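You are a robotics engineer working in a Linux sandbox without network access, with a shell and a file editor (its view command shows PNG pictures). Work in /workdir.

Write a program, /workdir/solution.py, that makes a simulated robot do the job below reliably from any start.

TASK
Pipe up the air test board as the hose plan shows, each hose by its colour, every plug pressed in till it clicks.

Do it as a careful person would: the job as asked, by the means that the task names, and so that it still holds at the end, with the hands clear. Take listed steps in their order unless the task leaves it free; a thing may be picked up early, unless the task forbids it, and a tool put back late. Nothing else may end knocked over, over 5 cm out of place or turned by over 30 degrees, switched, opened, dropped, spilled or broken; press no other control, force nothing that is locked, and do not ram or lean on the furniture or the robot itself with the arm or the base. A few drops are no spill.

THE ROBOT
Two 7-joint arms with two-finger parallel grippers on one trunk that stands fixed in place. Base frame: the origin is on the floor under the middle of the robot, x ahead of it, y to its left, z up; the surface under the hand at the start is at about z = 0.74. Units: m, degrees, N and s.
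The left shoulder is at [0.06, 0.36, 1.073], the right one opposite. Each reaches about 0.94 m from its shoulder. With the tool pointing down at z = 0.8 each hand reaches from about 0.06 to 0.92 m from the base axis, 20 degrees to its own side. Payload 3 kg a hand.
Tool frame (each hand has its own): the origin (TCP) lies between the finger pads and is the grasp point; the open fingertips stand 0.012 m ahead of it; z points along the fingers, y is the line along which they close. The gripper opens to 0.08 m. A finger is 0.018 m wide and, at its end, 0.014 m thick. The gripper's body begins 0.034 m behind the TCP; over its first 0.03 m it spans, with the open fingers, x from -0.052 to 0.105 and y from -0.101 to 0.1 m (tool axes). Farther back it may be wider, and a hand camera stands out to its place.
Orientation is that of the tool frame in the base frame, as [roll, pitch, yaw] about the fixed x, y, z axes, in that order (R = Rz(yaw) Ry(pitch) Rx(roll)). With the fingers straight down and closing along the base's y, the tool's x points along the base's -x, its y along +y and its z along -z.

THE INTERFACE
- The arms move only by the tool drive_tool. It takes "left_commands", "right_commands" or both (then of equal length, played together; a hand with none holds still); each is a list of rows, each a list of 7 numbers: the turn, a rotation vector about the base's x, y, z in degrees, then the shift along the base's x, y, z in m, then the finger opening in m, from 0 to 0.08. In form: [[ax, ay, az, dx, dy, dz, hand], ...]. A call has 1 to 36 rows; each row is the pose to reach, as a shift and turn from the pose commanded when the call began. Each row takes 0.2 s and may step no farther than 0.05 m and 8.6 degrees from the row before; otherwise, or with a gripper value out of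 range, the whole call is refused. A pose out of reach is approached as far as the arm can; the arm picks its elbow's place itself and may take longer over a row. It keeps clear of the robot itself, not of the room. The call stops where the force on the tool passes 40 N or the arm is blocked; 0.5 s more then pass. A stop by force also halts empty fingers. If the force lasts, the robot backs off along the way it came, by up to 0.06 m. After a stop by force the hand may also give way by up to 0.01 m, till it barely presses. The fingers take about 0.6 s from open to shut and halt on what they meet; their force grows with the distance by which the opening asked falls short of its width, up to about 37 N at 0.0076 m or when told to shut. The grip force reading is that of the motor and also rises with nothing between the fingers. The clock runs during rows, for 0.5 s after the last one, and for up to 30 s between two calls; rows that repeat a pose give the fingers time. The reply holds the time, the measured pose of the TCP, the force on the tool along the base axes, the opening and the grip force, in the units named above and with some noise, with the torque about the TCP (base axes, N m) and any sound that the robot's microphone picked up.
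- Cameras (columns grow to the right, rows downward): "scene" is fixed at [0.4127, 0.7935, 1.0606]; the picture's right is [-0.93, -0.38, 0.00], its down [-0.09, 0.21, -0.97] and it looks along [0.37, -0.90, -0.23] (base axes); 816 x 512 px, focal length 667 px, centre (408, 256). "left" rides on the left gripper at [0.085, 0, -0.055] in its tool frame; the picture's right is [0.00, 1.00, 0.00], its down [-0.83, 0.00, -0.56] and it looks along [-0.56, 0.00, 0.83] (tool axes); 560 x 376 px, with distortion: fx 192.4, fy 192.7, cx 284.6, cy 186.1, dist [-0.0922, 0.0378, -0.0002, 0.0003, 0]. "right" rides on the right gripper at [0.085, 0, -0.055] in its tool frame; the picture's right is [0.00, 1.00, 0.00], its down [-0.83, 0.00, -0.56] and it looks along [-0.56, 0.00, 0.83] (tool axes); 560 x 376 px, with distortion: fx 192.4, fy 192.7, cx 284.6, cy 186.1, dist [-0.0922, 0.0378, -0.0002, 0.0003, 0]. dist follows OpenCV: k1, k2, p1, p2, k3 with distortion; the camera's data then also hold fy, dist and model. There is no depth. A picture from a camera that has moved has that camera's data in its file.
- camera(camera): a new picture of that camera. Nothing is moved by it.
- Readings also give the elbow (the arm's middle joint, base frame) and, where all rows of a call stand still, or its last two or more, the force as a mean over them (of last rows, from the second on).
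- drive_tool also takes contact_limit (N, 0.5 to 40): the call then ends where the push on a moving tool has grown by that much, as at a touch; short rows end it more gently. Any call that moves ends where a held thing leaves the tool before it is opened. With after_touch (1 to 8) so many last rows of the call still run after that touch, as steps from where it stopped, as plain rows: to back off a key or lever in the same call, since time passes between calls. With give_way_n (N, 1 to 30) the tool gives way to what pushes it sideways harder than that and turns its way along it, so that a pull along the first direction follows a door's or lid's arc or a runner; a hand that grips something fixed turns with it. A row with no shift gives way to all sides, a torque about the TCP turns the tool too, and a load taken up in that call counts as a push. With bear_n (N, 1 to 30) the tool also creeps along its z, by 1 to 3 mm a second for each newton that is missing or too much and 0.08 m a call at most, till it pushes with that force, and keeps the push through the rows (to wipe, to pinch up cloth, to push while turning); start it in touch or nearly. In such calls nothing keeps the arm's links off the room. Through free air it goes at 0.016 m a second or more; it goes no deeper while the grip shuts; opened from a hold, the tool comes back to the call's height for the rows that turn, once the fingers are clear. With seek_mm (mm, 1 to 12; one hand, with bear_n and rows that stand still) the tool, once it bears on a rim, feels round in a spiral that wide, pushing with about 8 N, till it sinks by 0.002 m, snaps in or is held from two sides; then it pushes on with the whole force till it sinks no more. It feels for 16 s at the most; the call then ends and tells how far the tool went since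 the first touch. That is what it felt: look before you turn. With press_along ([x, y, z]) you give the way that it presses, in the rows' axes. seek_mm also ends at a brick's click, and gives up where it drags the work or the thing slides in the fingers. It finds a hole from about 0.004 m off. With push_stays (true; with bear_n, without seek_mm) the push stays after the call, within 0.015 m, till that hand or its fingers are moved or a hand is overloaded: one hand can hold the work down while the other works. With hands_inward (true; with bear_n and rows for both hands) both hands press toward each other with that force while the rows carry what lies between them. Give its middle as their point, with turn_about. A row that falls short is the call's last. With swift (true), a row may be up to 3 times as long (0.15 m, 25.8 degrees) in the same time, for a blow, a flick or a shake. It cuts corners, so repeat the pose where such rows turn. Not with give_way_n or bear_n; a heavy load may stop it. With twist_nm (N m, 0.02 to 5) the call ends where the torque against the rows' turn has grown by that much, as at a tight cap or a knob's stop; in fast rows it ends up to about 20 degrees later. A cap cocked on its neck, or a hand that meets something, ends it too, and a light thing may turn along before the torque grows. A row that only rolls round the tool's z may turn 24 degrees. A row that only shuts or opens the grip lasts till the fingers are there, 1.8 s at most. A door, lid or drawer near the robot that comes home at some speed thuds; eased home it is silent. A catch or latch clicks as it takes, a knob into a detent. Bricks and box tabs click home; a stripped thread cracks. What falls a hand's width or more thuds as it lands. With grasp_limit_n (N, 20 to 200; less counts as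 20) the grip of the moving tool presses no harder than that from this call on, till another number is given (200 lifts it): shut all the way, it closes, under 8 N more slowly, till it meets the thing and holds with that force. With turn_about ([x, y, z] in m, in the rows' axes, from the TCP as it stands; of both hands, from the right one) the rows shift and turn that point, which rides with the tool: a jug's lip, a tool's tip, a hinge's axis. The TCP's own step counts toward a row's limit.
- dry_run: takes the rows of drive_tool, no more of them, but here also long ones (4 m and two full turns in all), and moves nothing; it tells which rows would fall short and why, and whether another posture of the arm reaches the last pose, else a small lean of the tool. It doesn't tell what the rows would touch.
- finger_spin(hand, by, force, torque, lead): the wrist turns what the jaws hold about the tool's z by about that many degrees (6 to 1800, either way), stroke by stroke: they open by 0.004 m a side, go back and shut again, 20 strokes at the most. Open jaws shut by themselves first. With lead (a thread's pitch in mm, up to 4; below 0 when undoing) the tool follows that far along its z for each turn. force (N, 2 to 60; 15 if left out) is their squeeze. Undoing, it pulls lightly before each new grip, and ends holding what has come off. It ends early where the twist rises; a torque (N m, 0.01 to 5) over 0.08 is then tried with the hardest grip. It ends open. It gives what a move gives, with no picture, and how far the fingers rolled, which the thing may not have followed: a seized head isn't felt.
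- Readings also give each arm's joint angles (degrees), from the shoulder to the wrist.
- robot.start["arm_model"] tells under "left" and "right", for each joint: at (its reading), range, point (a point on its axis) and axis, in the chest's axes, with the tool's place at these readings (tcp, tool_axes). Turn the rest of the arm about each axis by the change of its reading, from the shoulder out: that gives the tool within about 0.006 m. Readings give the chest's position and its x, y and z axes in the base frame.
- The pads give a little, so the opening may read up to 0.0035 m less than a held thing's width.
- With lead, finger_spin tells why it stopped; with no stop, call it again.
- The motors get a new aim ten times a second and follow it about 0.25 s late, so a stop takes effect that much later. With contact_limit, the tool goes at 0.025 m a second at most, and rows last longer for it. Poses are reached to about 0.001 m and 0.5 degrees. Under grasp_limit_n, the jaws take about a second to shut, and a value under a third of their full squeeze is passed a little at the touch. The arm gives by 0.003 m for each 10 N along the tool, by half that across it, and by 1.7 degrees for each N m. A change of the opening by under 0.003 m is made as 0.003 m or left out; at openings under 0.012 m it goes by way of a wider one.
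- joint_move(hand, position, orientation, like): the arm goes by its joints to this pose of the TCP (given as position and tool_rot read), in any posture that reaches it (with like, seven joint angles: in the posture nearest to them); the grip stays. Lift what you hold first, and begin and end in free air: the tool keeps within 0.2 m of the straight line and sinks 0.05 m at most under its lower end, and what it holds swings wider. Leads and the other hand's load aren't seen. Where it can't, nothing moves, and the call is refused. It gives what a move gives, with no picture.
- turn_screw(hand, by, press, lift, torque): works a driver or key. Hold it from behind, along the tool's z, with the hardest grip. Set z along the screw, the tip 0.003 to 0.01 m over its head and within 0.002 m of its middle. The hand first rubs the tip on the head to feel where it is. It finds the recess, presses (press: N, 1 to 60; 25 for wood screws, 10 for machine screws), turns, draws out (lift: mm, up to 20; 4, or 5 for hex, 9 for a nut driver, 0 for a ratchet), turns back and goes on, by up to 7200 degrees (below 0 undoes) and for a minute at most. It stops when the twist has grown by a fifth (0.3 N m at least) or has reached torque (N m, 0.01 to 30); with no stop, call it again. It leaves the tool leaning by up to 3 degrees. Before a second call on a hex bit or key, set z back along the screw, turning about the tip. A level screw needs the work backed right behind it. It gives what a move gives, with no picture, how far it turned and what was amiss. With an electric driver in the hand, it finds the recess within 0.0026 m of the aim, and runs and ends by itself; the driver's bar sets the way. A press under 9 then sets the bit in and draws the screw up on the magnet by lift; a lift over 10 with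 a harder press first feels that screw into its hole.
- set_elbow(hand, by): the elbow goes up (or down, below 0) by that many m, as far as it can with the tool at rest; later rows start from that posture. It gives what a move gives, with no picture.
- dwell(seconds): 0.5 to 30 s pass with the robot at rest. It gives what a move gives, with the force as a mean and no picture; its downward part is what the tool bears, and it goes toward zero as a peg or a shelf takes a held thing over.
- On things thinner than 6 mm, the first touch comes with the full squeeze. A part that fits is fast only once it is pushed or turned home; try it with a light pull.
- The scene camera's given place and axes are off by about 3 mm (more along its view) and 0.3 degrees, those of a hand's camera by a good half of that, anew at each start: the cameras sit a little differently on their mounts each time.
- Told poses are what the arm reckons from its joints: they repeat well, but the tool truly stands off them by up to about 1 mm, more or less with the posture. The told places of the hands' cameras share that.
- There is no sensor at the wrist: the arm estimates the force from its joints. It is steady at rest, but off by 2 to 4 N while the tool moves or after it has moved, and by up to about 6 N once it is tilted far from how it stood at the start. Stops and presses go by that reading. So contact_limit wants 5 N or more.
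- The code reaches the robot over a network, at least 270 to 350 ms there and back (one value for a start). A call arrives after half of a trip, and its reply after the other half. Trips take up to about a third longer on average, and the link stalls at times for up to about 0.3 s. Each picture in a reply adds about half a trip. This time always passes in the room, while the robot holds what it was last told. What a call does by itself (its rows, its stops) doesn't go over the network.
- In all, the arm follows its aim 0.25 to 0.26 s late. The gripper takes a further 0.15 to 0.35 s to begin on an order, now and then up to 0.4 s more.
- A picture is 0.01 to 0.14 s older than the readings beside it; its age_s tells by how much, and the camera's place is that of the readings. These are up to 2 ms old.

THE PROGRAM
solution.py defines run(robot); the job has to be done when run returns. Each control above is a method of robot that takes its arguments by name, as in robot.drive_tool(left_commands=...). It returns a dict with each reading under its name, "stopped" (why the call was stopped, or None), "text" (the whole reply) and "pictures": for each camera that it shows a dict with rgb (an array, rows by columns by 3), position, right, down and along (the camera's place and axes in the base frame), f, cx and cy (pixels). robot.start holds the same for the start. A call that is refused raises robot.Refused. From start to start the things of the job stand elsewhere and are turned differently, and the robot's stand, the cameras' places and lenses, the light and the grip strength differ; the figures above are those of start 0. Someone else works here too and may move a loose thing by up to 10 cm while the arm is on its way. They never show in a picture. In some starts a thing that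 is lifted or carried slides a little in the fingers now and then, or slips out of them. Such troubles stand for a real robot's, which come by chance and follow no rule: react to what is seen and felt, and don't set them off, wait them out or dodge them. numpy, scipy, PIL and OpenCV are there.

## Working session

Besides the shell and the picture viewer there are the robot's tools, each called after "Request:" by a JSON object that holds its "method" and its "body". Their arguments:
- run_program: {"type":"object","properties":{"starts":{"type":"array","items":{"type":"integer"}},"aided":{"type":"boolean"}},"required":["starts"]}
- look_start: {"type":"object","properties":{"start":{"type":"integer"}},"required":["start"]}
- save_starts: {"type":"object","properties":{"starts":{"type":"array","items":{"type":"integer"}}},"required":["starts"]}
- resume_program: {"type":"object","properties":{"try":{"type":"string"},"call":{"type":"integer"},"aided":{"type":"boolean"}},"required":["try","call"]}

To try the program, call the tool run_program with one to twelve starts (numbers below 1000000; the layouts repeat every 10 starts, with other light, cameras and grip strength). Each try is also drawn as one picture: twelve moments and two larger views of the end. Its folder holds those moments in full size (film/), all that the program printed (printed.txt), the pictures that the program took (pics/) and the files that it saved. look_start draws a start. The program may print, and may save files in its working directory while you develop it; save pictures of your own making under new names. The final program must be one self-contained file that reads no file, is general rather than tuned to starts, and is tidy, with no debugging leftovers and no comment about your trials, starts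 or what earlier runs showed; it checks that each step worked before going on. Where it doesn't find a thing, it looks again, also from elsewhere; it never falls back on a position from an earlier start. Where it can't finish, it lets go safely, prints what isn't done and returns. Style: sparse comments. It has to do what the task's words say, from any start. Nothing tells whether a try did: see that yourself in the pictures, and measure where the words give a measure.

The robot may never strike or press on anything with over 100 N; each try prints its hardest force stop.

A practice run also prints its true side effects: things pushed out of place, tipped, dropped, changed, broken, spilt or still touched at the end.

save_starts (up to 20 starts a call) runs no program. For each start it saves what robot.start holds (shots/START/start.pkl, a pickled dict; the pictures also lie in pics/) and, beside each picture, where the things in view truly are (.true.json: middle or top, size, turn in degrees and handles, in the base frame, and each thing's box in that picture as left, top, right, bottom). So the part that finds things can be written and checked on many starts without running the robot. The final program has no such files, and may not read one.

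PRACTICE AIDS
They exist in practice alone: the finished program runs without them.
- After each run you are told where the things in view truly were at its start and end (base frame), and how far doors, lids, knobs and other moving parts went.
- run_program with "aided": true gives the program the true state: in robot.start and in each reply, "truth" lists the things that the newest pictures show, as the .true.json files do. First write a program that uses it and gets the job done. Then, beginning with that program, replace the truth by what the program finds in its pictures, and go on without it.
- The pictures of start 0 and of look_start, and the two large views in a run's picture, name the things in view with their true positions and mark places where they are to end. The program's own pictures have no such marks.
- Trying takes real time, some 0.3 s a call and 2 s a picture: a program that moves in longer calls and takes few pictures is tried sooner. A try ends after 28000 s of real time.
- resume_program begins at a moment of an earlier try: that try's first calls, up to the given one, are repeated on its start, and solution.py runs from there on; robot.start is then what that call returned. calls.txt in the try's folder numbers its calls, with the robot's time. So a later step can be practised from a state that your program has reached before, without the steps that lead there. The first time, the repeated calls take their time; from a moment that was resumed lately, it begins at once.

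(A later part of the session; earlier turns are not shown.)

```bash
cd /workdir && cat src/c_motion.py
```

```text
class Arm:
    """The arm's kinematics, to tell beforehand which poses it reaches."""

    def __init__(self, start, hand):
        model, chest = start["arm_model"][hand], np.array(start["chest position"])
        self.zero, self.limits = np.radians(model["at"]), np.radians(model["range"])
        self.points, self.axes = np.array(model["point"]) + chest, unit(np.array(model["axis"]))
        u, _, v = np.linalg.svd(np.array(model["tool_axes"]).T)
        self.tool = np.array(model["tcp"]) + chest, u @ v
        self.home = pose((0.69, 0.46 * SIDE[hand], 1.03), 0, 0)
        self.posture = self.follow(self.zero, steps([pose(self.tool[0], 0, 0), self.home]))

    def forward(self, joints):
        turn, shift, points, axes = np.eye(3), np.zeros(3), [], []
        for point, axis, angle in zip(self.points, self.axes, joints - self.zero):
            points.append(turn @ point + shift)
            axes.append(turn @ axis)
            turn = turn @ turned(axis * angle)
            shift = points[-1] - turn @ point
        at = turn @ self.tool[0] + shift
        return at, turn @ self.tool[1], np.vstack([np.cross(axes, at - np.array(points)).T, np.transpose(axes)])

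    def follow(self, joints, path):
        """The joint angles at the end of the path; None if it leads out of reach."""
        low, high = self.limits.T + np.radians([[3], [-3]])
        low[3] = np.radians(40)
        for p in path:
            for _ in range(4):
                at, axes, slope = self.forward(joints)
                error = np.r_[p[:3] - at, cv2.Rodrigues(axes_of(p) @ axes.T)[0].ravel()]
                change = np.zeros(7)
                for _ in range(2):
                    free = slope * ((joints + change).clip(low, high) == joints + change)
                    change = (joints + change).clip(low, high) - joints
                    change += free.T @ np.linalg.solve(free @ free.T + 1e-4 * np.eye(6), error - slope @ change)
                joints = (joints + change).clip(low, high)
            if np.linalg.norm(error) > 0.004:
                return None
        return joints

    def reaches(self, *poses):
        return self.follow(self.posture, steps([self.home, *poses], 0.05, 10)) is not None

    def eased(self, p):
        """The pose with a lean at which the wrist travels easily."""
        return leaning(p, np.clip(15 + 220 * (np.linalg.norm((p[:3] - self.points[0])[:2]) - 0.74), 15, 45))


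def span_of(a, b, step, turn):
    return max(np.linalg.norm(b[:3] - a[:3]) / step, np.linalg.norm(b[3:] - a[3:]) / turn)


def steps(poses, step=0.02, turn=5):
    path = []
    for a, b in zip(poses, poses[1:]):
        count = max(1, int(np.ceil(span_of(a, b, step, turn))))
        path += [a + (b - a) * k / count for k in range(1, count + 1)]
    return path


@functools.lru_cache
def hand_shell(opening):
    """Points on the hand's surface, in the tool's axes."""
    points = []
    for box in hand_boxes(opening):
        pitch = 3.5 if box[1] < 11 and box[0] > -11 else 7 if box[4] > -100 else 14
        lines = [np.linspace(a, b, int((b - a) / pitch) + 2) for a, b in box.reshape(3, 2)]
        cells = np.stack(np.meshgrid(*lines), -1).reshape(-1, 3)
        points.append(cells[np.any((cells == box[::2]) | (cells == box[1::2]), 1)])
    for a, b in (((75, -58), (93, -46)), ((93, -46), (109, -66)), ((109, -66), (92, -80)), ((75, -58), (30, -90))):
        points += [[(x, y, z) for y in (-12.5, -6, 0, 6, 12.5)] for x, z in np.linspace(a, b, 7)]
    return np.concatenate(points) * MM


def box_gap(points, boxes):
    """Least distance of the points from the boxes; below 0 inside."""
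    boxes = np.array(boxes, float)
    out = np.maximum(boxes[:, ::2] - points[:, None], points[:, None] - boxes[:, 1::2])
    return np.min(np.linalg.norm(out.clip(0), axis=2) + out.max(2).clip(None, 0))


def hands_gap(*hands):
    """Least distance in mm between two hands, each given as (pose, opening)."""
    hands = [(p, round(max(opening, 0.013), 3)) for p, opening in hands]
    return min(box_gap((hand_shell(mine)[::3] @ axes_of(p).T + p[:3] - q[:3]) @ axes_of(q) / MM,
                       [*hand_boxes(theirs), (30, 109, -13, 13, -95, -46)])
               for (p, mine), (q, theirs) in itertools.permutations(hands))


class Hands:
    """Both hands: their commanded poses, what they hold, and their cameras."""

    def __init__(self, robot):
        self.robot, self.reading = robot, robot.start
        self.arms = {h: Arm(robot.start, h) for h in HANDS}
        self.aim = {h: self.measured(h) for h in HANDS}
        self.opening = {h: min(0.08, self.width(h)) for h in HANDS}
        self.held = dict.fromkeys(HANDS)
        self.heard = Counter()
        self.errors = {h: np.zeros(6) for h in HANDS}

    def measured(self, hand):
        axes = Rotation.from_euler("xyz", self.reading[hand + "_tool_rot"], degrees=True).as_matrix()
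        return np.array(self.reading[hand + "_position"]), axes

    def width(self, hand):
        return self.reading[hand + "_grip_width"]

    def force(self, hand):
        return np.array(self.reading[hand + "_contact_force"])

    def joints(self, hand):
        return np.radians(self.reading[hand + "_joint angles"])

    def pose(self, hand):
        at, axes = self.aim[hand]
        yaw = wound(hand, yaw_of(np.cross(axes[:, 1], Z)))
        return pose(at, yaw, np.degrees(np.arctan2(axes[:, 2] @ heading(yaw), -axes[2, 2])))

    def resync(self, hand):
        """After a stop the arm's aim is only roughly known: take it from where the hand rests."""
        (at, axes), (aim, aim_axes) = self.measured(hand), self.aim[hand]
        if np.linalg.norm(at - aim) > 0.0016 or np.linalg.norm(turn_of(axes @ aim_axes.T)) > 0.02:
            self.aim[hand] = at, axes

    def look(self, hand):
        picture = self.robot.camera(camera=hand)["pictures"][hand]
        self.resync(hand)
        blinds = [(*self.measured(h), self.width(h)) for h in HANDS]
        return View(picture, hand, blinds).correct(self.errors[hand])

    def move(self, *legs, feel=None):
        """Run the legs one after the other; with `feel`, stop at a push of so many N. A leg maps hands to
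        poses, and may give `step` (m a row), `smooth`, `grip` (hand: opening) and `wait` (rows at its end)."""
        now, grips, rows = {h: self.pose(h) for h in HANDS}, dict(self.opening), []
        used = [h for h in HANDS if any(h in leg or h in leg.get("grip", ()) for leg in legs)]
        for leg in legs:
            grips = {**grips, **leg.get("grip", {})}
            to = {h: leg.get(h, now[h]) for h in used}
            span = max(span_of(now[h], to[h], leg.get("step", 0.04), 7) for h in used)
            smooth = leg.get("smooth", False)
            count = max(1, int(np.ceil(span * (1.5 if smooth else 1))))
            for k in [*range(1, count + 1), *[count] * leg.get("wait", 0)]:
                share = 3 * (k / count) ** 2 - 2 * (k / count) ** 3 if smooth else k / count
                rows.append({h: (now[h] + (to[h] - now[h]) * share, grips[h]) for h in used})
            now.update(to)
        self.check_path(rows)
        while rows:
            rows = self.send(rows, {"contact_limit": feel} if feel else {})

    def check_path(self, rows):
        hands = {h: (self.pose(h), self.opening[h]) for h in HANDS}
        least = min(5, hands_gap(*hands.values()) - 1)
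        for row in rows:
            hands.update(row)
            if hands_gap(*hands.values()) < least:
                raise OutOfReach("the hands would meet")

    def send(self, rows, limits):
        """Drive as many of the rows as fit in one call, and give back the rest."""
        commands = {h: [np.zeros(7)] for h in rows[0]}
        count = 0
        for row in rows[:36]:
            new = {h: np.r_[np.degrees(turn_of(axes_of(p) @ self.aim[h][1].T)), p[:3] - self.aim[h][0], grip]
                   for h, (p, grip) in row.items()}
            if count and any(np.linalg.norm((new[h] - commands[h][-1])[:3]) > 8.4 for h in row):
                break
            for h in row:
                commands[h].append(new[h])
            count += 1
        commands = {h + "_commands": np.array(c[1:]).tolist() for h, c in commands.items()}
        self.take(self.robot.drive_tool(**commands, **limits))
        stopped, short = self.reading["stopped"], []
        for h, (p, grip) in rows[count - 1].items():
            if "out of reach" in self.reading["text"] and np.linalg.norm(self.measured(h)[0] - p[:3]) > 0.002:
                short.append(h)
            self.aim[h] = self.measured(h) if stopped or h in short else (p[:3], axes_of(p))
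            self.opening[h] = 0.0 if self.held[h] else min(0.08, self.width(h)) if stopped else grip
        self.check_grips()
        if stopped:
            raise Trouble(stopped)
        if short:
            raise OutOfReach(f"the {short[0]} hand fell short")
        return rows[count:]

    def take(self, reading):
        self.reading = reading
        for line in reading["text"].split("\n"):
            if line.startswith("heard"):
                self.heard.update(re.findall(r"\w+", line))

    def check_grips(self):
        """A grip with score 0 still holds the hose, but not squarely by a plug."""
        before = dict(self.held)
        for h, grip in before.items():
            if grip and self.width(h) < 0.0012:
                self.held[h] = None
            elif grip and grip.score and not 0.0105 < self.width(h) < 0.015:
                self.held[h] = grip._replace(score=0)
        if any(self.held[h] is not before[h] for h in HANDS):
            raise Trouble("a plug slipped in the fingers")

    def unwind(self, hand):
        """With the hand at home, bring the elbow and wrist back to their usual posture."""
        arm = self.arms[hand]
        if np.abs(self.joints(hand) - arm.posture).max() > np.radians(12):
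            self.take(self.robot.joint_move(hand=hand, position=arm.home[:3].tolist(), orientation=[180, 0, 180],
                                            like=np.degrees(arm.posture).tolist()))
            self.aim[hand] = self.measured(hand)
```

```bash
cd /workdir && cat src/d_job.py
```

```text
class Job:
    def __init__(self, robot):
        self.hands = Hands(robot)
        self.arms, self.held, self.move = self.hands.arms, self.hands.held, self.hands.move
        self.board = self.sign = self.link = self.unlatched = None
        self.plan, self.seated, self.pinches = [], set(), Counter()
        self.faults = Trouble, robot.Refused, ValueError

    def room(self, p, opening=LOOSE, ports=None):
        """Least distance in mm of a hand from the table, the board, the sign and the plugs in these ports."""
        points = p[:3] + hand_shell(opening) @ axes_of(p).T
        plugs = [(x - r, x + r, y - r, y + r, -9, top)
                 for x, y in map(PORTS.get, self.seated if ports is None else ports) for r, top in ((7, 27), (3, 42))]
        return min(box_gap(self.board.local(points), [*BLOCKS, *plugs]), box_gap(self.sign.local(points), [SHEET]),
                   (points[:, 2].min() - TABLE) / MM + 6)

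    def go_home(self, *hands):
        starts = {}
        for hand in hands:
            p, arm = self.hands.pose(hand), self.arms[hand]
            if span_of(p, arm.home, 0.005, 2) > 1:
                lifted = shifted(p, (0, 0.07 * SIDE[hand], max(0, 1.0 - p[2])))
                starts[hand] = leaning(lifted, min(p[4], arm.eased(p)[4]))
        if starts:
            self.move(starts, {h: self.arms[h].home for h in starts})
        for hand in starts:
            self.hands.unwind(hand)

    def look_round(self, x, y, z, yaw, lean, opening=0.08):
        poses = {h: pose(self.board.at(x, SIDE[h] * y - 7, z), self.board.yaw + SIDE[h] * yaw, lean) for h in HANDS}
        used = [h for h in HANDS if self.arms[h].reaches(leaning(poses[h], min(lean, 15)), poses[h])]
        if used:
            self.move({**{h: poses[h] for h in used}, "grip": dict.fromkeys(used, opening), "wait": 1})
        return [self.hands.look(h) for h in used]

    def survey(self, dx, dy, dz):
        """Find the board, true up the hand cameras on it, and read the plan; the viewpoints move by so many mm."""
        self.board = spot_board([View(picture) for picture in self.hands.robot.start["pictures"].values()])
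        above = self.look_round(60 + dx, 135 + dy, 135 + dz, 0, 5)
        self.board = spot_board(above) if above else self.board
        ahead = self.look_round(100 + dx, 135 + dy, 165 + dz, -10, 45)
        self.go_home(*HANDS)
        aside = self.look_round(50 + dx, 350 + dy, 120 + dz, 90, -34)
        board, errors = self.board, self.hands.errors
        for reach in (0.007, 0.003):
            board, errors, matches = adjust(above + ahead + aside, board, errors, reach)
        if matches >= 18 and ahead:
            self.board, self.hands.errors = board, errors
            self.sign = spot_sign(ahead, board)
            plan = read_plan(ahead, self.sign)
            if 2 * len(plan) == len(PORTS):
                self.plan = plan

    def grasps(self, hand, view, colour, plug):
        """Ways to take a lying plug, or failing that its hose: (cost, pose, opening, grip)."""
        clutter = np.max([view.purity(c) for c in COLOURS], 0)
        across = np.cross(Z, plug.axis)
        for lean, back, price in ((-45, 0, 0), (-20, 0, 30), (0, 0, 30), (0, 0.05, 45), (0, 0.07, 47), (0, 0.09, 49)):
            at = plug.at - (back or 0.004) * plug.axis
            if back:
                line = np.r_[at[:2], TABLE + 0.003] + np.arange(-10, 11)[:, None] * MM * across
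                on = view.sample(view.purity(colour), line) > 0.5
                if not 2 < on.sum() < 10:
                    continue
                at = line[on].mean(0)
            for twist, aside in itertools.product((0,) if back else range(-30, 31, 10), (0, 0.002, -0.002)):
                yaw = wound(hand, yaw_of(-plug.axis) + twist)
                opening = 0.013 if back else round(0.022 + 0.0002 * abs(twist), 3)
                height = 0.0015 + 0.012 * np.cos(np.radians(lean)) - 0.009 * np.sin(np.radians(lean))
                middle = at + aside * across
                p = pose(np.r_[middle[:2], TABLE + height] - heading(yaw) * lean * 0.004 / 45, yaw, lean)
                finger = opening / 2 + np.arange(0, 15) * MM
                marks = grid(middle, heading(yaw), heading(yaw + 90), np.arange(-11, 16) * MM, np.r_[finger, -finger])
                crowd = np.mean(view.sample(clutter, marks) > 0.65)
                cost = price + 0.2 * abs(twist) + 500 * abs(aside) + 250 * crowd + 10 * abs(at[0] - 0.7)
                yield cost, p, opening, Plug(GRIP, grip_axis(90 + lean), 0 if back else 1)

    def best_grasp(self, choices):
        """The cheapest of (cost, pose, opening, grip, hand, ...) that has room and is in reach."""
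        for choice in sorted(choices, key=lambda c: c[0]):
            p, opening, hand = choice[1], choice[2], choice[4]
            if self.room(p, opening) > 5 and self.arms[hand].reaches(shifted(p, 0.1 * Z), p):
                return choice
        return None

    def fetch(self, link):
        """Pick a hose for this link off the table."""
        self.link, colour = link, link[0]
        for x, y, z in ((60, 410, 150), (-20, 350, 190), (110, 480, 190), (60, 270, 190)):
            choices = []
            for view in self.look_round(x, y, z, 90, -34):
                for plug in lying_plugs(view, colour, view.at, 0.35):
                    extra = 25 * (1 - uncovered(view, colour, plug))
                    choices += [(cost + extra, *rest, view.hand, plug)
                                for cost, *rest in self.grasps(view.hand, view, colour, plug)]
            choice = self.best_grasp(choices)
            if choice:
                break
        else:
            raise Trouble(f"no {colour} hose was found in reach")
        _, p, opening, _, hand, plug = choice
        self.go_home(OTHER[hand])
        for _ in range(3):
            self.move({hand: shifted(p, 0.06 * Z), "grip": {hand: opening + 0.008}, "wait": 1})
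            view = self.hands.look(hand)
            near = [q for q in lying_plugs(view, colour, plug.at, 0.1) if np.linalg.norm(q.at - plug.at) < 0.012]
            choice = self.best_grasp((*way, hand) for q in near for way in self.grasps(hand, view, colour, q))
            if not choice:
                raise Trouble(f"the {colour} hose is not where it lay")
            steady, (_, p, opening, grip, _), plug = span_of(p, choice[1], 0.008, 12) < 1, choice, near[0]
            if steady:
                break
        self.move({hand: shifted(p, 0.025 * Z), "grip": {hand: opening}, "wait": 1},
                  {hand: p, "step": 0.008, "wait": 1})
        self.close(hand, grip)

    def close(self, hand, grip):
        self.move({"grip": {hand: 0.0}, "wait": 3})
        width = self.hands.width(hand)
        if not (0.0105 < width < 0.015 if grip.score else 0.0012 < width < 0.007):
            self.move({"grip": {hand: LOOSE}, "wait": 2})
            raise Trouble(f"the {hand} hand missed its plug")
        self.held[hand] = grip

    def station(self, hand, turn=0):
        """Where a hand holds up the hose so that the free plug hangs beside the board."""
        side = SIDE[hand]
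        low = np.array([0.67, side * min(0.27, side * self.board.at(0, side * 290)[1]), 0.93])
        yaw, lean = turn - 70 * side, min(45, grip_angle(self.held[hand]))
        return pose(low + HANG[self.link[0]] * Z - 0.045 * heading(yaw), yaw, lean), low

    def hoist(self, hand):
        """Lift the hose straight up till it hangs free, and carry it to the station."""
        arm, now, (high, _) = self.arms[hand], self.hands.pose(hand), self.station(hand)
        if span_of(now, high, 0.01, 3) < 1:
            return
        self.go_home(OTHER[hand])
        if np.linalg.norm(now[:3] - high[:3]) < 0.09:
            self.move({hand: high, "smooth": True})
        elif box_gap(self.board.local(now[None, :3]) * [1, 1, 0], [PLATE]) < 60:
            ups = [arm.eased(pose((0.68, y, high[2]), now[3], 0)) for y in np.linspace(now[1], high[1], 8)]
            self.move({hand: next((up for up in ups if arm.reaches(up)), ups[-1])}, feel=GENTLE)
            self.move({hand: leaning(high, 15), "step": 0.02}, {hand: high, "smooth": True})
        else:
            up = shifted(now, 0.1 * Z)
            middle = pose(np.r_[(now[:2] + high[:2]) / 2, max(up[2], high[2] - 0.12)], (now[3] + high[3]) / 2, 0)
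            self.move({hand: up, "step": 0.025}, {hand: middle, "step": 0.03},
                      {hand: leaning(high, 10), "step": 0.03}, {hand: high, "smooth": True})

    def sight(self, hand, yaw, low):
        """Find the hanging plug from afar, then from close by once it has stopped swinging."""
        colour = self.link[0]
        for aside, back in ((0.08, 0.09), (0.11, 0.14), (0.03, 0.14)):
            at = low + 0.04 * Z - back * heading(yaw) + aside * heading(yaw + 90 * SIDE[hand])
            p = carrying(GRIP, at, yaw, 47)
            self.move({hand: self.arms[hand].eased(p), "grip": {hand: 0.05}}, {hand: p, "wait": 4})
            first = self.hands.look(hand)
            found = hanging_plugs(first, colour, low, 0.12)
            if found:
                break
        else:
            raise Trouble(f"the free {colour} plug was not seen")
        plug = min(found, key=lambda q: q.at[2])
        self.move({hand: shifted(carrying(GRIP, plug.at, yaw, 47), -0.05 * heading(yaw)), "wait": 2})
        last = None
        for _ in range(6):
            second = self.hands.look(hand)
            found, ray = hanging_plugs(second, colour, plug.at, 0.05), unit(plug.at - second.at)
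            if found and last and np.linalg.norm(np.cross(found[0].at - last[0].at, ray)) < 0.0008:
                break
            last = found
            self.move({"grip": {hand: 0.05}, "wait": 2})
        if not found:
            raise Trouble(f"the free {colour} plug was lost from sight")
        loose = firmness(np.eye(3), (0.02, 0.02, 0.02)), firmness(np.eye(3), (0.15, 0.15, 0.15))
        guesses = found[0], found[0]._replace(axis=plug.axis)
        plug = max((fit_plug([first, second], colour, q, *loose) for q in guesses), key=lambda q: q.score)
        return plug if plug.score > 0.7 else found[0]

    def catch(self, hand):
        """Hang the hose from the other hand, and take the free plug with this one."""
        holder = OTHER[hand]
        self.hoist(holder)
        (high, low), yaw = self.station(holder), 50 * SIDE[holder]
        plug = self.sight(hand, yaw, low)
        if slant_of(plug, yaw) < -10:
            # A bent hose points its plug at the hand: turn it away.
            turns = [turn for turn in SIDE[holder] * np.array([0, -55, -30, 45, 85])
                     if not turn or self.arms[holder].reaches(high, self.station(holder, turn)[0])]
            turn = min(turns, key=lambda turn: abs(slant_of(plug, yaw - turn) - 5))
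            self.move({hand: shifted(self.hands.pose(hand), -0.09 * heading(yaw))},
                      {holder: self.station(holder, turn)[0], "smooth": True})
            plug = self.sight(hand, yaw, low)
        slant = slant_of(plug, yaw)
        lean, opening = np.clip(47 + slant, 45, 60), 0.036 + 0.025 * abs(plug.axis @ heading(yaw + 90))
        self.move({hand: carrying(GRIP, plug.at, yaw, lean), "step": 0.015, "grip": {hand: opening}, "wait": 1})
        self.close(hand, Plug(GRIP, grip_axis(lean - slant), 1))

    def abreast(self, at):
        half = 0.06 if self.link[0] == "red" else 0.08
        return {h: pose(at + half * SIDE[h] * Y, -80 * SIDE[h], 15) for h in HANDS}

    def let_go(self, hand):
        """Let this hand's end of the hose hang from the other hand."""
        high, _ = self.station(OTHER[hand])
        now = [self.hands.pose(h) for h in HANDS]
        apart = self.abreast(np.r_[0.68, (now[0][1] + now[1][1]) / 2, 1.03])
        self.move(apart, {OTHER[hand]: leaning(high, 15),
                          hand: shifted(apart[hand], high[:3] - apart[OTHER[hand]][:3] - 0.03 * Z)})
        self.held[hand] = None
        p = self.hands.pose(hand)
        self.move({"grip": {hand: 0.05}, "wait": 4}, {hand: shifted(p, -0.1 * heading(p[3]))}, {OTHER[hand]: high})

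    def beside(self, hand, work, at):
        """The pose in which the other hand waits and watches while this one works at a place."""
        other, side = OTHER[hand], -SIDE[hand]
        opening, gap = (0.0, 12) if self.held[other] else (0.08, 30)
        spots = [(70, 120, 120, 80, 32), (20, 125, 120, 70, 40), (-10, 130, 120, 60, 40), (-40, 130, 120, 50, 40),
                 (-70, 130, 120, 40, 40)][1 if self.board.local(at)[0] > 100 else 0:]
        if self.held[other] and self.link[0] == "red":
            spots = [(70, 45, 95, 95, 25), (70, 45, 95, 85, 25)]
        for x, y, z, yaw, lean in spots:
            p = pose(at + self.board.axes @ np.array([x, side * y, z]) * MM, self.board.yaw - side * yaw, lean)
            while min(hands_gap((p, opening), (shifted(work, up * Z), LOOSE)) for up in (-0.04, 0, 0.025)) < gap:
                p = shifted(p, 0.005 * side * Y)
            if self.arms[other].reaches(shifted(p, 0.1 * Z), p):
                break
        return p

    def bring(self, hand, p, at):
        """Bring a hand from above to a pose near a place; the other hand goes along or goes home."""
        other, arm = OTHER[hand], self.arms[hand]
        now = {h: self.hands.pose(h) for h in HANDS}
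        goal = {hand: p, other: self.beside(hand, p, at)} if self.held[other] else {hand: p}
        if span_of(now[hand], p, 0.05, 14) < 1:
            return self.move({**goal, "wait": 1}, feel=GENTLE)
        tethered = self.held[hand] and self.seated & set(self.link)
        level = at[2] + (0.1 if tethered and self.link[0] == "red" else 0.14)
        over = np.r_[p[:2], max(level, p[2]), p[3:]]
        rise = max(0, level - now[hand][2]) * Z
        if self.held[other]:
            aside = shifted(goal[other], 0.03 * SIDE[other] * Y)
            both = {hand: arm.eased(over), other: shifted(aside, (over[2] - p[2]) * Z)}
            if not self.held[hand]:
                self.move({other: aside}, {hand: both[hand]})
                legs = []
            elif span_of(now[hand], p, 0.3, 60) < 1 and max(q[2] for q in now.values()) < 1.05:
                legs = [{h: shifted(now[h], rise) for h in HANDS}, both]
            else:
                self.move(self.abreast(np.r_[0.68, (now[hand][1] + now[other][1] + at[1]) / 3, 1.03]), both)
                legs = []
        else:
            self.go_home(other)
            start = shifted(now[hand], rise)
            legs = [{hand: start}, {hand: arm.eased(start)}, {hand: arm.eased(over)}]
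            if not self.held[hand]:
                self.move(*legs)
                legs = []
        self.move(*legs, {hand: over}, {**goal, "wait": 1}, feel=GENTLE)

    def watch(self, hand, at):
        """Bring the free hand's camera to where it sees this hand's plug from the side."""
        other = OTHER[hand]
        p = self.beside(hand, self.hands.pose(hand), at)
< truncated lines 267-291 >
...ing(tip_of(plug), board.at(face + 8, middle, top - 8), board.yaw, 10)
        end = carrying(tip_of(swung), board.at(face + 1, middle, top - 8), board.yaw, 10)
        self.bring(hand, shifted(start, 0.035 * Z), board.at(face, middle))
        clear = shifted(end, 0.008 * board.axes[:, 0])
        self.move({hand: start, "step": 0.012}, {hand: end, "step": 0.004, "wait": 2},
                  {hand: clear}, {hand: shifted(clear, 0.04 * Z)})
        self.held[hand] = swung

    def measure(self, hand, name):
        """See how the plug sits in the fingers, against the port mouths round it."""
        colour, port, plug = self.link[0], self.board.port(name), self.held[hand]
        views = [anchor(self.hands.look(h), self.board, PORTS.keys() - self.seated, port) for h in HANDS]
        at, axes = self.hands.measured(hand)
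        firm = firmness(axes.T, (0.003, 0.001, 0.003)), firmness(axes.T, (0.12, 0.005, 0.12))
        fits = []
        for slide, swing in itertools.product((0, 0.005, -0.005), (0, 18, -18, 40)):
            axis = grip_axis(grip_angle(plug) + swing)
            guess = Plug(at + axes @ (plug.at + (0.0105 + slide) * axis - 0.0105 * plug.axis), axes @ axis, 0)
            fits.append(fit_plug(views, colour, guess, *firm))
            if fits[0].score > 0.8:
                break
        fit = max(fits, key=lambda f: f.score - 0.08 * (f is not fits[0]))
        if fit.score > 0.45:
            fit = centred(views[HANDS.index(hand)], colour, fit, axes[:, 1])
            self.held[hand] = Plug((fit.at - at) @ axes, fit.axis @ axes, fit.score)
        return fit.score > 0.45

    def hover(self, hand, yaw, at):
        plug = self.held[hand]
        self.bring(hand, carrying(tip_of(plug), at + 0.025 * Z, yaw, grip_angle(plug)), at)

    def insert(self, hand, name):
        """Measure the plug over its port, from higher up where hoses hide it, and put it in."""
        port, lift, pivots = self.board.port(name), 0, 0
        offsets = [(0, 0), (-1, 0), (1.5, 0), (-2.5, 0), (0, 1.5), (0, -1.5), (3, 0)]
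        for _ in range(12):
            plug = self.held[hand]
            yaw = self.port_yaw(hand, name, plug)
            if yaw is None and 20 < grip_angle(plug) < 75 and pivots < 2:
                self.pivot(hand)
                pivots += 1
                continue
            if yaw is None or not offsets or lift > 0.07:
                break
            at = port + (lift + 0.015 * (len(offsets) % 3 == 2)) * Z
            self.hover(hand, yaw, at)
            self.watch(hand, at)
            if not self.measure(hand, name):
                lift += 0.02
            elif abs(grip_angle(self.held[hand]) - grip_angle(plug)) < 8:
                if at[2] > port[2] and self.held[OTHER[hand]]:
                    self.hover(hand, yaw, port)
                if self.enter(hand, name, yaw, *offsets.pop(0)) and self.press(hand, name):
                    return
        self.held[hand] = self.held[hand]._replace(score=0)
        raise Trouble(f"this grip does not bring the plug into port {name}")

    def sweep(self, hand, name, centre):
        """Circle the plug's tip just over the mouth, to brush slack hoses from under the barrel."""
        other, tries = OTHER[hand], self.pinches[name]
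        radii = np.arange(min(0.027, 0.015 + 0.006 * tries), 0, -0.003)
        rays = [[shifted(centre, radius * heading(yaw)) for radius in radii]
                for yaw in np.arange(0, 406, 45) * (-1) ** tries + 90 * tries]
        circle = [next((p for p in ray if self.room(p, 0.013) > 3), centre) for ray in rays]
        self.move({hand: centre, other: shifted(self.hands.pose(other), radii[0] * SIDE[other] * Y), "step": 0.008},
                  *[{hand: p, "step": 0.008} for p in (*circle, centre)])

    def depth(self, hand, name):
        at, axes = self.hands.measured(hand)
        return (self.board.port(name) - at - axes @ tip_of(self.held[hand]))[2]

    def enter(self, hand, name, yaw, ahead, aside):
        """Dip the plug's tip at the mouth, so many mm off the aim, and tell whether it went in."""
        plug = self.held[hand]
        ahead -= grip_angle(plug) < 33
        aim = self.board.port(name) + MM * (ahead * heading(yaw) + aside * heading(yaw + 90))
        mouth = carrying(tip_of(plug), aim, yaw, grip_angle(plug))
        if self.seated:
            self.sweep(hand, name, shifted(mouth, 0.0025 * Z))
        self.move({hand: shifted(mouth, 0.004 * Z), "step": 0.008, "wait": 1},
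                  {hand: shifted(mouth, -0.0085 * Z), "step": 0.004, "wait": 1})
        if self.depth(hand, name) > 0.003:
            return True
        self.move({hand: shifted(mouth, 0.01 * Z), "step": 0.008})
        return False

    def clicks(self, *legs):
        before = self.hands.heard["snap"]
        self.move(*legs)
        return self.hands.heard["snap"] > before

    def push(self, hand, start, force=None):
        """Push down by a set way, or on from there to about that force; the arm yields outward, so aim inward."""
        reach = 0.016
        if force:
            reach = start[2] - self.hands.pose(hand)[2] + np.clip((force - self.hands.force(hand)[2]) / 1500, 0, 0.005)
        way = -Z - 0.2 * unit((start[:3] - self.arms[hand].points[0]) * [1, 1, 0])
        return self.clicks({hand: shifted(start, reach * way), "step": 0.004, "wait": 2})

    def wiggle(self, hand):
        p = self.hands.pose(hand)
        return self.clicks(*[{hand: shifted(p, 0.003 * heading(yaw)), "step": 0.002} for yaw in (0, 180, 90, 270)],
                           {hand: p, "wait": 1})

    def play(self, hand, p):
        """How far the hand goes to and fro sideways; a plug in its port holds it."""
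        side, ends = heading(p[3] + 90), []
        for way in (1, -1):
            self.move({hand: shifted(p, 0.0035 * way * side), "wait": 2})
            ends.append(self.hands.measured(hand)[0] @ side)
        self.move({hand: p})
        return ends[0] - ends[1]

    def press(self, hand, name):
        """Press an entered plug home by its barrel, or else with the fingertips on its shoulder.

        Where it stops short, as on a hose under the barrel, draw it out again and return False."""
        hands, port = self.hands, self.board.port(name)

        def slack():
            return np.r_[hands.measured(hand)[0], hands.pose(hand)[3:]]

        def release():
            self.move({hand: slack(), "step": 0.006}, {"grip": {hand: LOOSE}, "wait": 4})

        start = np.r_[slack()[:2], hands.pose(hand)[2:]]
        clicked = self.push(hand, start)
        if not clicked and self.pinches[name] < 2 and self.depth(hand, name) < 0.0086:
            self.pinches[name] += 1
            self.move({hand: shifted(start, 0.025 * Z), "step": 0.006})
            return False
        clicked = clicked or self.push(hand, start, 26) or self.wiggle(hand)
        if not clicked and self.play(hand, shifted(slack(), 0.001 * Z)) > 0.0055:
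            raise Trouble(f"the plug went beside port {name}")
        self.seated.add(name)
        self.held[hand], self.unlatched = None, None if clicked else name
        release()
        if not clicked:
            start = carrying(FINGERTIP, port + (TIP - RIMS[-1][0] - 0.008) * Z, *start[3:])
            self.move({hand: start, "step": 0.008, "wait": 1}, {"grip": {hand: 0.0}, "wait": 4})
            if any(self.push(hand, start, force) for force in (None, 27, 31)) or self.wiggle(hand):
                self.unlatched = None
            release()
        self.check_seats([hands.look(h) for h in HANDS], {name}, 0.0025 if self.link[0] == "red" else 0.0015)
        self.pinches.update({self.unlatched})
        self.withdraw(hand, name)
        if self.unlatched:
            raise Trouble(f"the plug is not home in {name}")
        return True

    def withdraw(self, hand, name):
        """Lift the open hand off a plug. Where a hose catches on it, give the hose slack and leave another way."""
        p, other, out = self.hands.pose(hand), OTHER[hand], 0.02 * SIDE[hand] * Y
        clear, aside = shifted(p, -0.035 * axes_of(p)[:, 2]), shifted(self.hands.pose(other), -out)
        up = shifted(clear, 2 * out + 0.12 * Z - (0 if is_far(name) else 0.04) * X)
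        back = leaning(shifted(clear, out - 0.06 * X + 0.02 * Z), p[4] - 12)
        ways = [[{hand: up}], [{hand: back}, {hand: shifted(back, out + 0.1 * Z)}],
                [{hand: shifted(clear, 0.06 * Z - 0.75 * out), other: aside}, {hand: up}]]
        if name.startswith("PUSHER"):
            # The slide's hoses arch against the fingers here, and pull toward the middle of the board.
            ways.reverse()
        for way, rise, feel in zip(ways, (0, 0.015, 0.015), (10, 13, GENTLE)):
            with contextlib.suppress(Trouble):
                return self.move({hand: shifted(clear, rise * Z)}, *way, {hand: shifted(way[-1][hand], 3 * out)},
                                 feel=feel)
        raise Trouble(f"a hose clings to the {hand} hand")

    def check_seats(self, views, names, most=0.0015):
        for colour, *ports in self.plan:
            for name in names.intersection(ports):
                if self.pinches[name] < 4 and height_over(views, colour, self.board.port(name)) > most:
                    self.unlatched = name

    def unplug(self, name):
        """Take a plug out again, to get hold of its hose."""
        usual, port = self.hand_for(name), self.board.port(name)
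        for hand, angle in itertools.product((usual, OTHER[usual]), (47, 30, 14)):
            yaw = self.port_yaw(hand, name, Plug(GRIP, grip_axis(angle), 1))
            if yaw is not None and not self.held[hand]:
                break
        else:
            raise Trouble(f"no hand can get at the plug in {name}")
        p = carrying(GRIP, port + (SEAT + 0.002) * Z, yaw, angle)
        self.move({"grip": {hand: LOOSE}})
        self.bring(hand, shifted(p, -0.045 * axes_of(p)[:, 2]), port)
        self.move({hand: p, "step": 0.01, "wait": 1})
        try:
            self.close(hand, Plug(GRIP + 0.002 * grip_axis(angle), grip_axis(angle), 1))
        finally:
            self.seated.remove(name)
            self.unlatched = None
        self.move({hand: shifted(p, 0.03 * Z), "step": 0.004}, {hand: shifted(p, 0.05 * Z)})

    def inspect(self):
        """Look the board over for ports that stand open and plugs that stand high."""
        self.hands.heard["pop"] = 0
        self.go_home(*HANDS)
        views = self.look_round(70, 135, 175, 0, 5) + self.look_round(80, 150, 175, -70, 20)
        for view in views:
            self.seated -= find_mouths(view, self.board, self.seated, 0.002).keys()
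        self.check_seats(views, self.seated)
        self.pinches.update({self.unlatched})
        self.go_home(*HANDS)

    def lay_down(self):
        """Put the held hose out of the hands."""
        holders = [h for h in HANDS if self.held[h]]
        try:
            if len(holders) == 2:
                self.let_go(holders.pop())
            for hand in holders:
                p = self.hands.pose(hand)
                if self.seated & set(self.link):
                    p[2] = self.board.origin[2] + 0.08
                else:
                    self.hoist(hand)
                    high, low = self.station(hand)
                    self.move({hand: leaning(high, 10)})
                    p = pose((0.68, low[1] + 0.2 * SIDE[hand], TABLE + 0.035), 0, 0)
                self.move({hand: p}, feel=GENTLE)
        finally:
            self.held.update(dict.fromkeys(HANDS))
            self.move({"grip": dict.fromkeys(HANDS, 0.05), "wait": 4})

    def back_off(self):
        """Lift the hands clear of the work."""
        now = {h: self.hands.pose(h) for h in HANDS}
        level = self.board.origin[2] + (0.08 if any(self.held.values()) else 0.16)
        rise = max(0, level - min(p[2] for p in now.values()))
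        self.move({"grip": {h: 0.0 if self.held[h] else max(LOOSE, self.hands.opening[h]) for h in HANDS}, "wait": 3})
        self.move({h: shifted(p, np.clip(1.1 - p[2], 0, rise) * Z) for h, p in now.items()}, feel=GENTLE)
        self.go_home(*[h for h in HANDS if not self.held[h]])

    def hand_for(self, name):
        """The first port takes the hand on whose side it lies, the second port the other hand."""
        _, first, second = self.link
        lead = self.board.port(first)[1] - (self.board.port(second)[1] if PORTS[first][0] == PORTS[second][0] else 0)
        hand = "left" if lead > 0 else "right"
        return hand if name == first else OTHER[hand]

    def step(self, todo):
        holders = [h for h in HANDS if self.held[h]]
        rough = [h for h in holders if not self.held[h].score]
        if not holders and self.hands.heard["pop"]:
            return self.inspect()
        if not holders:
            begun = [link for link in todo if self.seated & set(link)]
            self.link = max(begun, key=lambda link: self.unlatched in link, default=None)
        if not self.link:
            return self.fetch(todo[0])
        placed = [name for name in self.link[1:] if name in self.seated]
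        if self.unlatched or placed and (rough or not holders):
            self.unplug(self.unlatched or placed[0])
        elif placed:
            self.insert(holders[0], next(name for name in self.link[1:] if name not in placed))
            self.go_home(*HANDS)
            if not self.todo():
                self.inspect()
        elif len(holders) == 1:
            self.catch(OTHER[holders[0]])
        elif rough:
            self.let_go(rough[0])
        else:
            self.insert(self.hand_for(self.link[1]), self.link[1])

    def todo(self):
        return [link for link in self.plan if self.unlatched in link or not self.seated >= set(link[1:])]

    def attempt(self, *steps):
        for step in steps:
            with contextlib.suppress(*self.faults):
                step()

    def work(self):
        for shift in ((0, 0, 0), (-30, 30, 40), (20, 10, 20), (-10, 15, -10)):
            if not self.plan:
                self.attempt(functools.partial(self.survey, *shift))
        troubles = Counter()
        for _ in range(150):
            todo = [link for link in self.todo() if troubles[link] < 9]
            if not todo:
                break
            try:
                self.step(todo)
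            except self.faults as trouble:
                print(f"Trying again: {trouble}".split("(")[0])
                troubles[self.link] += 1
                self.attempt(self.back_off)
                if troubles[self.link] % 3 == 0 and not self.unlatched:
                    self.attempt(self.lay_down, self.back_off)
        self.attempt(self.lay_down, lambda: self.go_home(*HANDS))
        for colour, first, second in self.todo():
            print(f"Not done: the {colour} hose from {second} to {first}.")
        if not self.plan:
            print("Nothing is done: the board and its plan could not be made out.")


def run(robot):
    Job(robot).work()
```

```bash
cd /workdir && cat dev/L.sh; ls; ls -d tries/* 2>/dev/null | tail -5; dev/L.sh 043_start109 165 170 400
```

```text
#!/bin/bash
awk -v a=$2 -v b=$3 '{ if (match($0,/^  #[0-9]+/)) n=substr($0,4,RLENGTH-3)+0; if (n>=a && n<=b && $0 !~ /look/) print }' runs/$1/log.txt | sed -E 's/ q\[[^]]*\]//g; s/ t[0-9]+ / /' | cut -c1-${4:-130}
__pycache__
dev
mk.sh
pics
runs
shots
solution.py
src
start0
v
  #165 gap141 room65 need0 l [ 670.5 -264.1  919.7] y-50 l45 F[-2  1  2] w37.8 
  #166 gap141 room65 need0 l [ 670.5 -264.1  919.7] y-50 l45 F[-2  0  2] w13.0 
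let_go ['right'] after #166
  #167 gap78 room79 need264 l [ 678.9 -211.3 1022.9] y-78 l17 F[ 0 -1  2] w13.0 r [ 680.4 -368.6 1030.5] y80 l16 F[2 0 0] w2.7  left hand out of reach, approached as far as the arm can: row 7 (row 7: the arm is stretched; short by 0.008 m and 3.0 degrees)
back_off [] after #167
TROUBLE the left hand fell short
  #168 gap79 room172 need134 l [ 679.  -211.5 1023.3] y-78 l17 F[0 2 1] w13.0 r [ 680.3 -368.1 1030. ] y80 l16 F[ 2 -1  0] w2.7 
  #169 gap79 room172 need134 l [ 679.  -211.5 1023.3] y-78 l17 F[0 1 2] w13.0 r [ 680.3 -368.1 1030. ] y80 l16 F[ 2 -1  0] w2.7 
let_go ['right'] after #169
  #170 gap78 room179 need151 l [ 679.  -211.3 1023.2] y-78 l17 F[-1  0  0] w13.0 r [ 679.8 -369.3 1029.8] y80 l15 F[2 0 0] w2.7  left hand out of reach, approached as far as the arm can: row 1 (row 1: the arm is stretched; short by 0.007 m and 3.0 degrees)
back_off [] after #170
TROUBLE the left hand fell short
```

```bash
cd /workdir && cat src/a_geometry.py; sed -n 262,296p src/d_job.py; cat dev/log.py; cat mk.sh
```

```text
"""Pipe up the air test board.

One hand lifts a hose by a plug, the other catches the plug that dangles, and each presses its
plug home: first the cylinder end, then the valve end.

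A pose is (x, y, z, yaw, lean): the fingers close level, and point `lean` degrees from straight
down toward the heading `yaw`. A held plug stands upright when the lean equals its grip angle.
"""
import contextlib
import functools
import itertools
import re
from collections import Counter, namedtuple

import cv2
import numpy as np
from scipy.optimize import least_squares
from scipy.spatial.transform import Rotation

HANDS = ("left", "right")
OTHER = {"left": "right", "right": "left"}
SIDE = {"left": 1, "right": -1}
COLOURS = ("blue", "yellow", "red")
X, Y, Z = np.eye(3)
MM = 0.001
TABLE = 0.74

# The board's make, in mm from the mouth of port 1 B. The cylinders' ports stand in the order of
# work: from the middle outward, so that slack hoses do not settle on a port that is still to do.
PORT_HEIGHT = 0.058
PORTS = {
    "SLIDE OUT": (148, 20), "SLIDE BACK": (148, -22), "GATE OUT": (148, 140),
    "PUSHER OUT": (148, -100), "PUSHER BACK": (148, -142), "GATE BACK": (148, 98),
    "1 A": (42, 0), "2 A": (42, -56), "3 A": (42, -112),
    "1 B": (0, 0), "2 B": (0, -56), "3 B": (0, -112),
    "AIR": (20, 136), "P": (20, 66),
}
PLATE = (-48, 201, -192, 177, -58, -47)
ANVIL = (-13, 41, 46, 84, -58, -9)
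BLOCKS = (
    PLATE, ANVIL, (-35, 55, -131, 22, -58, -9), (-25, 60, 110, 157, -58, -8),
    (121, 162, -178, 156, -58, -9),
)
SHEET = (0, 302, -211, 211, -150, 0)

# The plug's make, along its axis from the middle: tip, and the barrel's rims with their radii.
TIP = 0.0235
RIMS = ((0.0095, 0.0061), (0.0084, 0.007), (-0.0145, 0.007), (-0.0171, 0.005))
# Where colour meets metal, by the way to the metal and the rims that may form the edge.
BANDS = ((1, (*RIMS[:2], (0.0095, 0.003))), (-1, (*RIMS[2:], (-0.0171, 0.004))), (1, ((-TIP, 0.0033),)))
SEAT = 0.010
GRIP = np.array([-0.001, 0, 0.012])
FINGERTIP = np.array([0.009, 0, 0.012])
HANG = {"blue": 0.26, "yellow": 0.26, "red": 0.145}
LOOSE = 0.024
GENTLE = 15

Plug = namedtuple("Plug", "at axis score")


class Trouble(Exception):
    """A step did not work out."""


class OutOfReach(Trouble):
    """A hand fell short of its pose."""


def unit(v):
    return v / (np.linalg.norm(v, axis=-1, keepdims=True) + 1e-12)


def heading(yaw):
    return np.array([np.cos(np.radians(yaw)), np.sin(np.radians(yaw)), 0.0])


def yaw_of(v):
    return np.degrees(np.arctan2(v[1], v[0]))


def turned(vector):
    return cv2.Rodrigues(np.asarray(vector, float))[0]


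def turn_of(matrix):
    return Rotation.from_matrix(matrix).as_rotvec()


def pose(at, yaw, lean):
    return np.array([*at, yaw, lean], float)


def shifted(p, by):
    return p + np.r_[by, 0, 0]


def axes_of(p):
    lean = np.radians(p[4])
    z = heading(p[3]) * np.sin(lean) - Z * np.cos(lean)
    y = heading(p[3] + 90)
    return np.stack([np.cross(y, z), y, z], 1)


def carrying(point, at, yaw, lean):
    """The pose that brings a point of the tool to a place."""
    p = pose(at, yaw, lean)
    return shifted(p, -axes_of(p) @ point)


def leaning(p, lean):
    return np.r_[p[:4], lean]


def wound(hand, yaw):
    """The heading as the wrist of that hand can wind to it."""
    return SIDE[hand] * ((SIDE[hand] * yaw + 150) % 360 - 150)


def grip_axis(angle):
    return np.array([np.sin(np.radians(angle)), 0.0, np.cos(np.radians(angle))])


def grip_angle(plug):
    return np.degrees(np.arctan2(plug.axis[0], plug.axis[2]))


def slant_of(plug, yaw):
    """By how many degrees a hanging plug points toward that heading."""
    return np.degrees(np.arctan2(plug.axis @ heading(yaw), -plug.axis[2]))


def tip_of(plug):
    return plug.at + TIP * plug.axis


def is_far(name):
    return PORTS[name][0] > 100


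def grid(origin, across, up, us, vs):
    return origin + us[:, None, None] * across + vs[None, :, None] * up


class Board:
    def __init__(self, x, y, z, yaw, tilt=0):
        self.origin = np.array([x, y, z])
        self.yaw = yaw
        self.axes = turned(Z * np.radians(yaw)) @ turned(-Y * np.radians(tilt))

    def at(self, x, y, z=0):
        return self.origin + self.axes @ np.array([x, y, z]) * MM

    def port(self, name):
        return self.at(*PORTS[name])

    def local(self, points):
        return (points - self.origin) @ self.axes / MM


class Sign(Board):
    """The hose plan, a drawing of the board on a leaning sheet; the origin is its foot."""

    def __init__(self, x, y, yaw):
        super().__init__(x, y, TABLE + 0.002, yaw, 60)

    def port(self, name):
        return self.at(*(PORTS[name] * np.array([0.9, 1.072]) + [92.7, 5.9]))


    def watch(self, hand, at):
        """Bring the free hand's camera to where it sees this hand's plug from the side."""
        other = OTHER[hand]
        p = self.beside(hand, self.hands.pose(hand), at)
        if not self.held[other] and span_of(self.hands.pose(other), p, 0.03, 10) > 1:
            with contextlib.suppress(OutOfReach):
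                self.move({other: leaning(shifted(p, 0.08 * Z + 0.07 * SIDE[other] * Y), 15), "grip": {other: 0.08}},
                          {other: p, "step": 0.02, "wait": 1})

    def port_yaw(self, hand, name, plug):
        """The heading with the most room at the port, or None if this grip leaves none."""
        options = []
        inward = -SIDE[hand] * (40 if self.link[0] == "red" else 25 if is_far(name) else 10)
        for yaw in range(-40, 41, 5):
            p = carrying(plug.at, self.board.port(name) + SEAT * Z, self.board.yaw + yaw, grip_angle(plug))
            room = self.room(p, LOOSE, self.seated - {name})
            if room > 4:
                options.append((min(room, 12) - 0.08 * abs(yaw - inward), p))
        for _, p in sorted(options, key=lambda o: -o[0]):
            if self.arms[hand].reaches(self.arms[hand].eased(shifted(p, 0.15 * Z)), shifted(p, 0.11 * Z), p):
                return p[3]
        return None

    def pivot(self, hand):
        """Swing the plug into line with the fingers by pushing its stem against a block."""
        plug, board, angle = self.held[hand], self.board, 15
        swung = Plug(plug.at + 0.0105 * (grip_axis(angle) - plug.axis), grip_axis(angle), plug.score)
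        face, middle, top = ANVIL[1], PORTS["P"][1], ANVIL[5]
        start = carrying(tip_of(plug), board.at(face + 8, middle, top - 8), board.yaw, 10)
        end = carrying(tip_of(swung), board.at(face + 1, middle, top - 8), board.yaw, 10)
        self.bring(hand, shifted(start, 0.035 * Z), board.at(face, middle))
        clear = shifted(end, 0.008 * board.axes[:, 0])
        self.move({hand: start, "step": 0.012}, {hand: end, "step": 0.004, "wait": 2},
                  {hand: clear}, {hand: shifted(clear, 0.04 * Z)})


# ---- dev wrapper ----
import pickle, traceback, os
LIMIT = 99
TROUBLES = 8
def NEED(a, b): return 1000 * (np.linalg.norm(a[0] - 0.0435 * a[1] - b[0] + 0.0435 * b[1]) + 0.046)
def _dev(job):
    H = job.hands; log = open('log.txt', 'w'); n = [0, 0]; views = []; calls = [globals().get('CALL0', 0)]
    np.set_printoptions(precision=1, suppress=True, linewidth=200)
    def say(*a): print(*a, file=log, flush=True)
    class R:
        def __getattr__(s, k):
            f = getattr(ROBOT, k)
            if not callable(f) or k == 'Refused': return f
            def g(**kw):
                calls[0] += 1; return f(**kw)
            return g
    ROBOT = H.robot; H.robot = R()
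    def wrap(o, name, before=None, after=None):
        f = getattr(o, name)
        def g(*a, **k):
            if before: before(*a, **k)
            r = f(*a, **k)
            if after: after(r, *a, **k)
            return r
        setattr(o, name, g)
    def short(h):
        p, A = H.measured(h); p = p * 1000; yaw = yaw_of(np.cross(A[:, 1], Z)); q = (0, 0, 0, yaw, np.degrees(np.arctan2(A[:, 2] @ heading(yaw), -A[2, 2])))
        return f"{h[0]} {p} y{q[3]:.0f} l{q[4]:.0f} F{np.round(H.force(h)).astype(int)} w{H.width(h)*1000:.1f} q{np.round(np.degrees(H.joints(h))).astype(int)[[0,2,3,4,5,6]]}"
    state = {}
    def pre_send(rows, limits):
        now = {h: (H.pose(h), round(max(H.opening[h], 0.013), 3)) for h in HANDS}; g = r = 999; need = 0
        for row in rows[:36]:
            now.update({h: (p, round(max(o, 0.013), 3)) for h, (p, o) in row.items()})
            g = min(g, hands_gap(*now.values()))
            ends = [(now[h][0][:3] + axes_of(now[h][0]) @ x.at, axes_of(now[h][0]) @ x.axis) for h, x in job.held.items() if x]
            if job.link and ends: ends += [(job.board.port(k) + SEAT * Z, -Z) for k in job.link[1:] if k in job.seated]
            if len(ends) == 2: need = max(need, NEED(*ends))
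            if job.sign: r = min([r] + [job.room(p, round(max(o, 0.013), 3)) for p, o in row.values()])
        state.update(g=g, r=r, need=need, used=list(rows[0]))
    def post_take(_, reading):
        t = reading['text']; notes = [l for l in t.split('\n') if l.startswith('heard') or 'reach' in l]
        say(f"  #{calls[0]} t{reading['time_s']:.0f} gap{state.get('g',0):.0f} room{state.get('r',0):.0f} need{state.get('need',0):.0f}", *[short(h) for h in state.get('used', HANDS)], reading['stopped'] or '', *notes)
    wrap(H, 'send', pre_send); wrap(H, 'take', None, post_take)
    def post_look(v, h):
        d = {k: x for k, x in vars(v).items() if k not in ('grey', 'tints', 'value')}; d['rgb'] = v.rgb.round().clip(0, 255).astype(np.uint8)
        pickle.dump({'view': d, 'held': {h: x and tuple(x) for h, x in job.held.items()}, 'link': job.link, 'seated': job.seated, 'truth': H.reading.get('truth'),
                     'board': job.board and (*job.board.origin, job.board.yaw), 'step': state.get('step')}, open(f'v{calls[0]:04d}.pkl', 'wb'))
        say(f"  #{calls[0]} look {h}")
    wrap(H, 'look', None, post_look)
    def enter(name):
        def f(*a, **k):
            state['step'] = name
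            say(f"{name} {[x for x in a if isinstance(x, str)]} after #{calls[0]}")
            if name == 'back_off':
                import sys; say('TROUBLE', sys.exc_info()[1]); n[1] += 1
            if name == 'fetch':
                n[0] += 1
                if len(job.seated) >= 2 * LIMIT: raise SystemExit
            pickle.dump({'aim': H.aim, 'opening': H.opening, 'held': {h: x and tuple(x) for h, x in job.held.items()}, 'errors': H.errors, 'link': job.link, 'seated': job.seated, 'plan': job.plan, 'extra': {k: getattr(job, k) for k in ('unlatched',)},
                         'board': job.board and (*job.board.origin, job.board.yaw), 'sign': job.sign and (*job.sign.origin[:2], job.sign.yaw)}, open(f's{calls[0]:04d}.pkl', 'wb'))
            if n[1] > TROUBLES: raise SystemExit
        return f
    for name in ('survey', 'fetch', 'catch', 'insert', 'pivot', 'enter', 'press', 'hoist', 'unplug', 'let_go', 'back_off', 'inspect', 'sweep', 'lay_down'):
        if hasattr(job, name): wrap(job, name, enter(name))
    def post_measure(r, h, name, *a):
        p = job.held[h]; at, A = H.measured(h); pickle.dump((at + A @ p.at, A @ p.axis, p.score), open(f'm{calls[0]:04d}.pkl', 'wb')); say(f"  measured {r} at {p.at*1000} angle {grip_angle(p):.1f} side {np.degrees(p.axis[1]):.1f} tip {tip_of(p)*1000} score {p.score:.2f}")
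    wrap(job, 'measure', None, post_measure)
    wrap(job, 'play', None, lambda r, *a: say(f'  play {r*1000:.1f}'))
    wrap(job, 'inspect', None, lambda r: say('  open', set(PORTS) - job.seated))
    job.say = say
    wrap(job, 'sight', None, lambda p, h, yaw, low: say(f'  sight {p.at*1000} slant {slant_of(p, yaw):.0f} aside {slant_of(p, yaw+90):.0f} score {p.score:.2f}'))
    _ho = height_over
    def ho(views, colour, port):
        r = _ho(views, colour, port); say(f'  height {r*1000:.1f}'); return r
    globals()['height_over'] = ho


_init = Job.__init__
def _new(self, robot):
    _init(self, robot); _dev(self)
    if 'HOOK' in globals(): HOOK(self)
Job.__init__ = _new
_run = run
def run(robot):
    try: _run(robot)
    except SystemExit: print('limit')
    except Exception: print(traceback.format_exc()[-700:])
#!/bin/bash
# mk.sh [limit] [extra files]
L=${1:-99}; shift
(cat src/[a-e]_*.py; sed "s/^LIMIT = 99/LIMIT = $L/" dev/log.py; for f in "$@"; do cat $f; done) > solution.py && python3 -m py_compile solution.py
```

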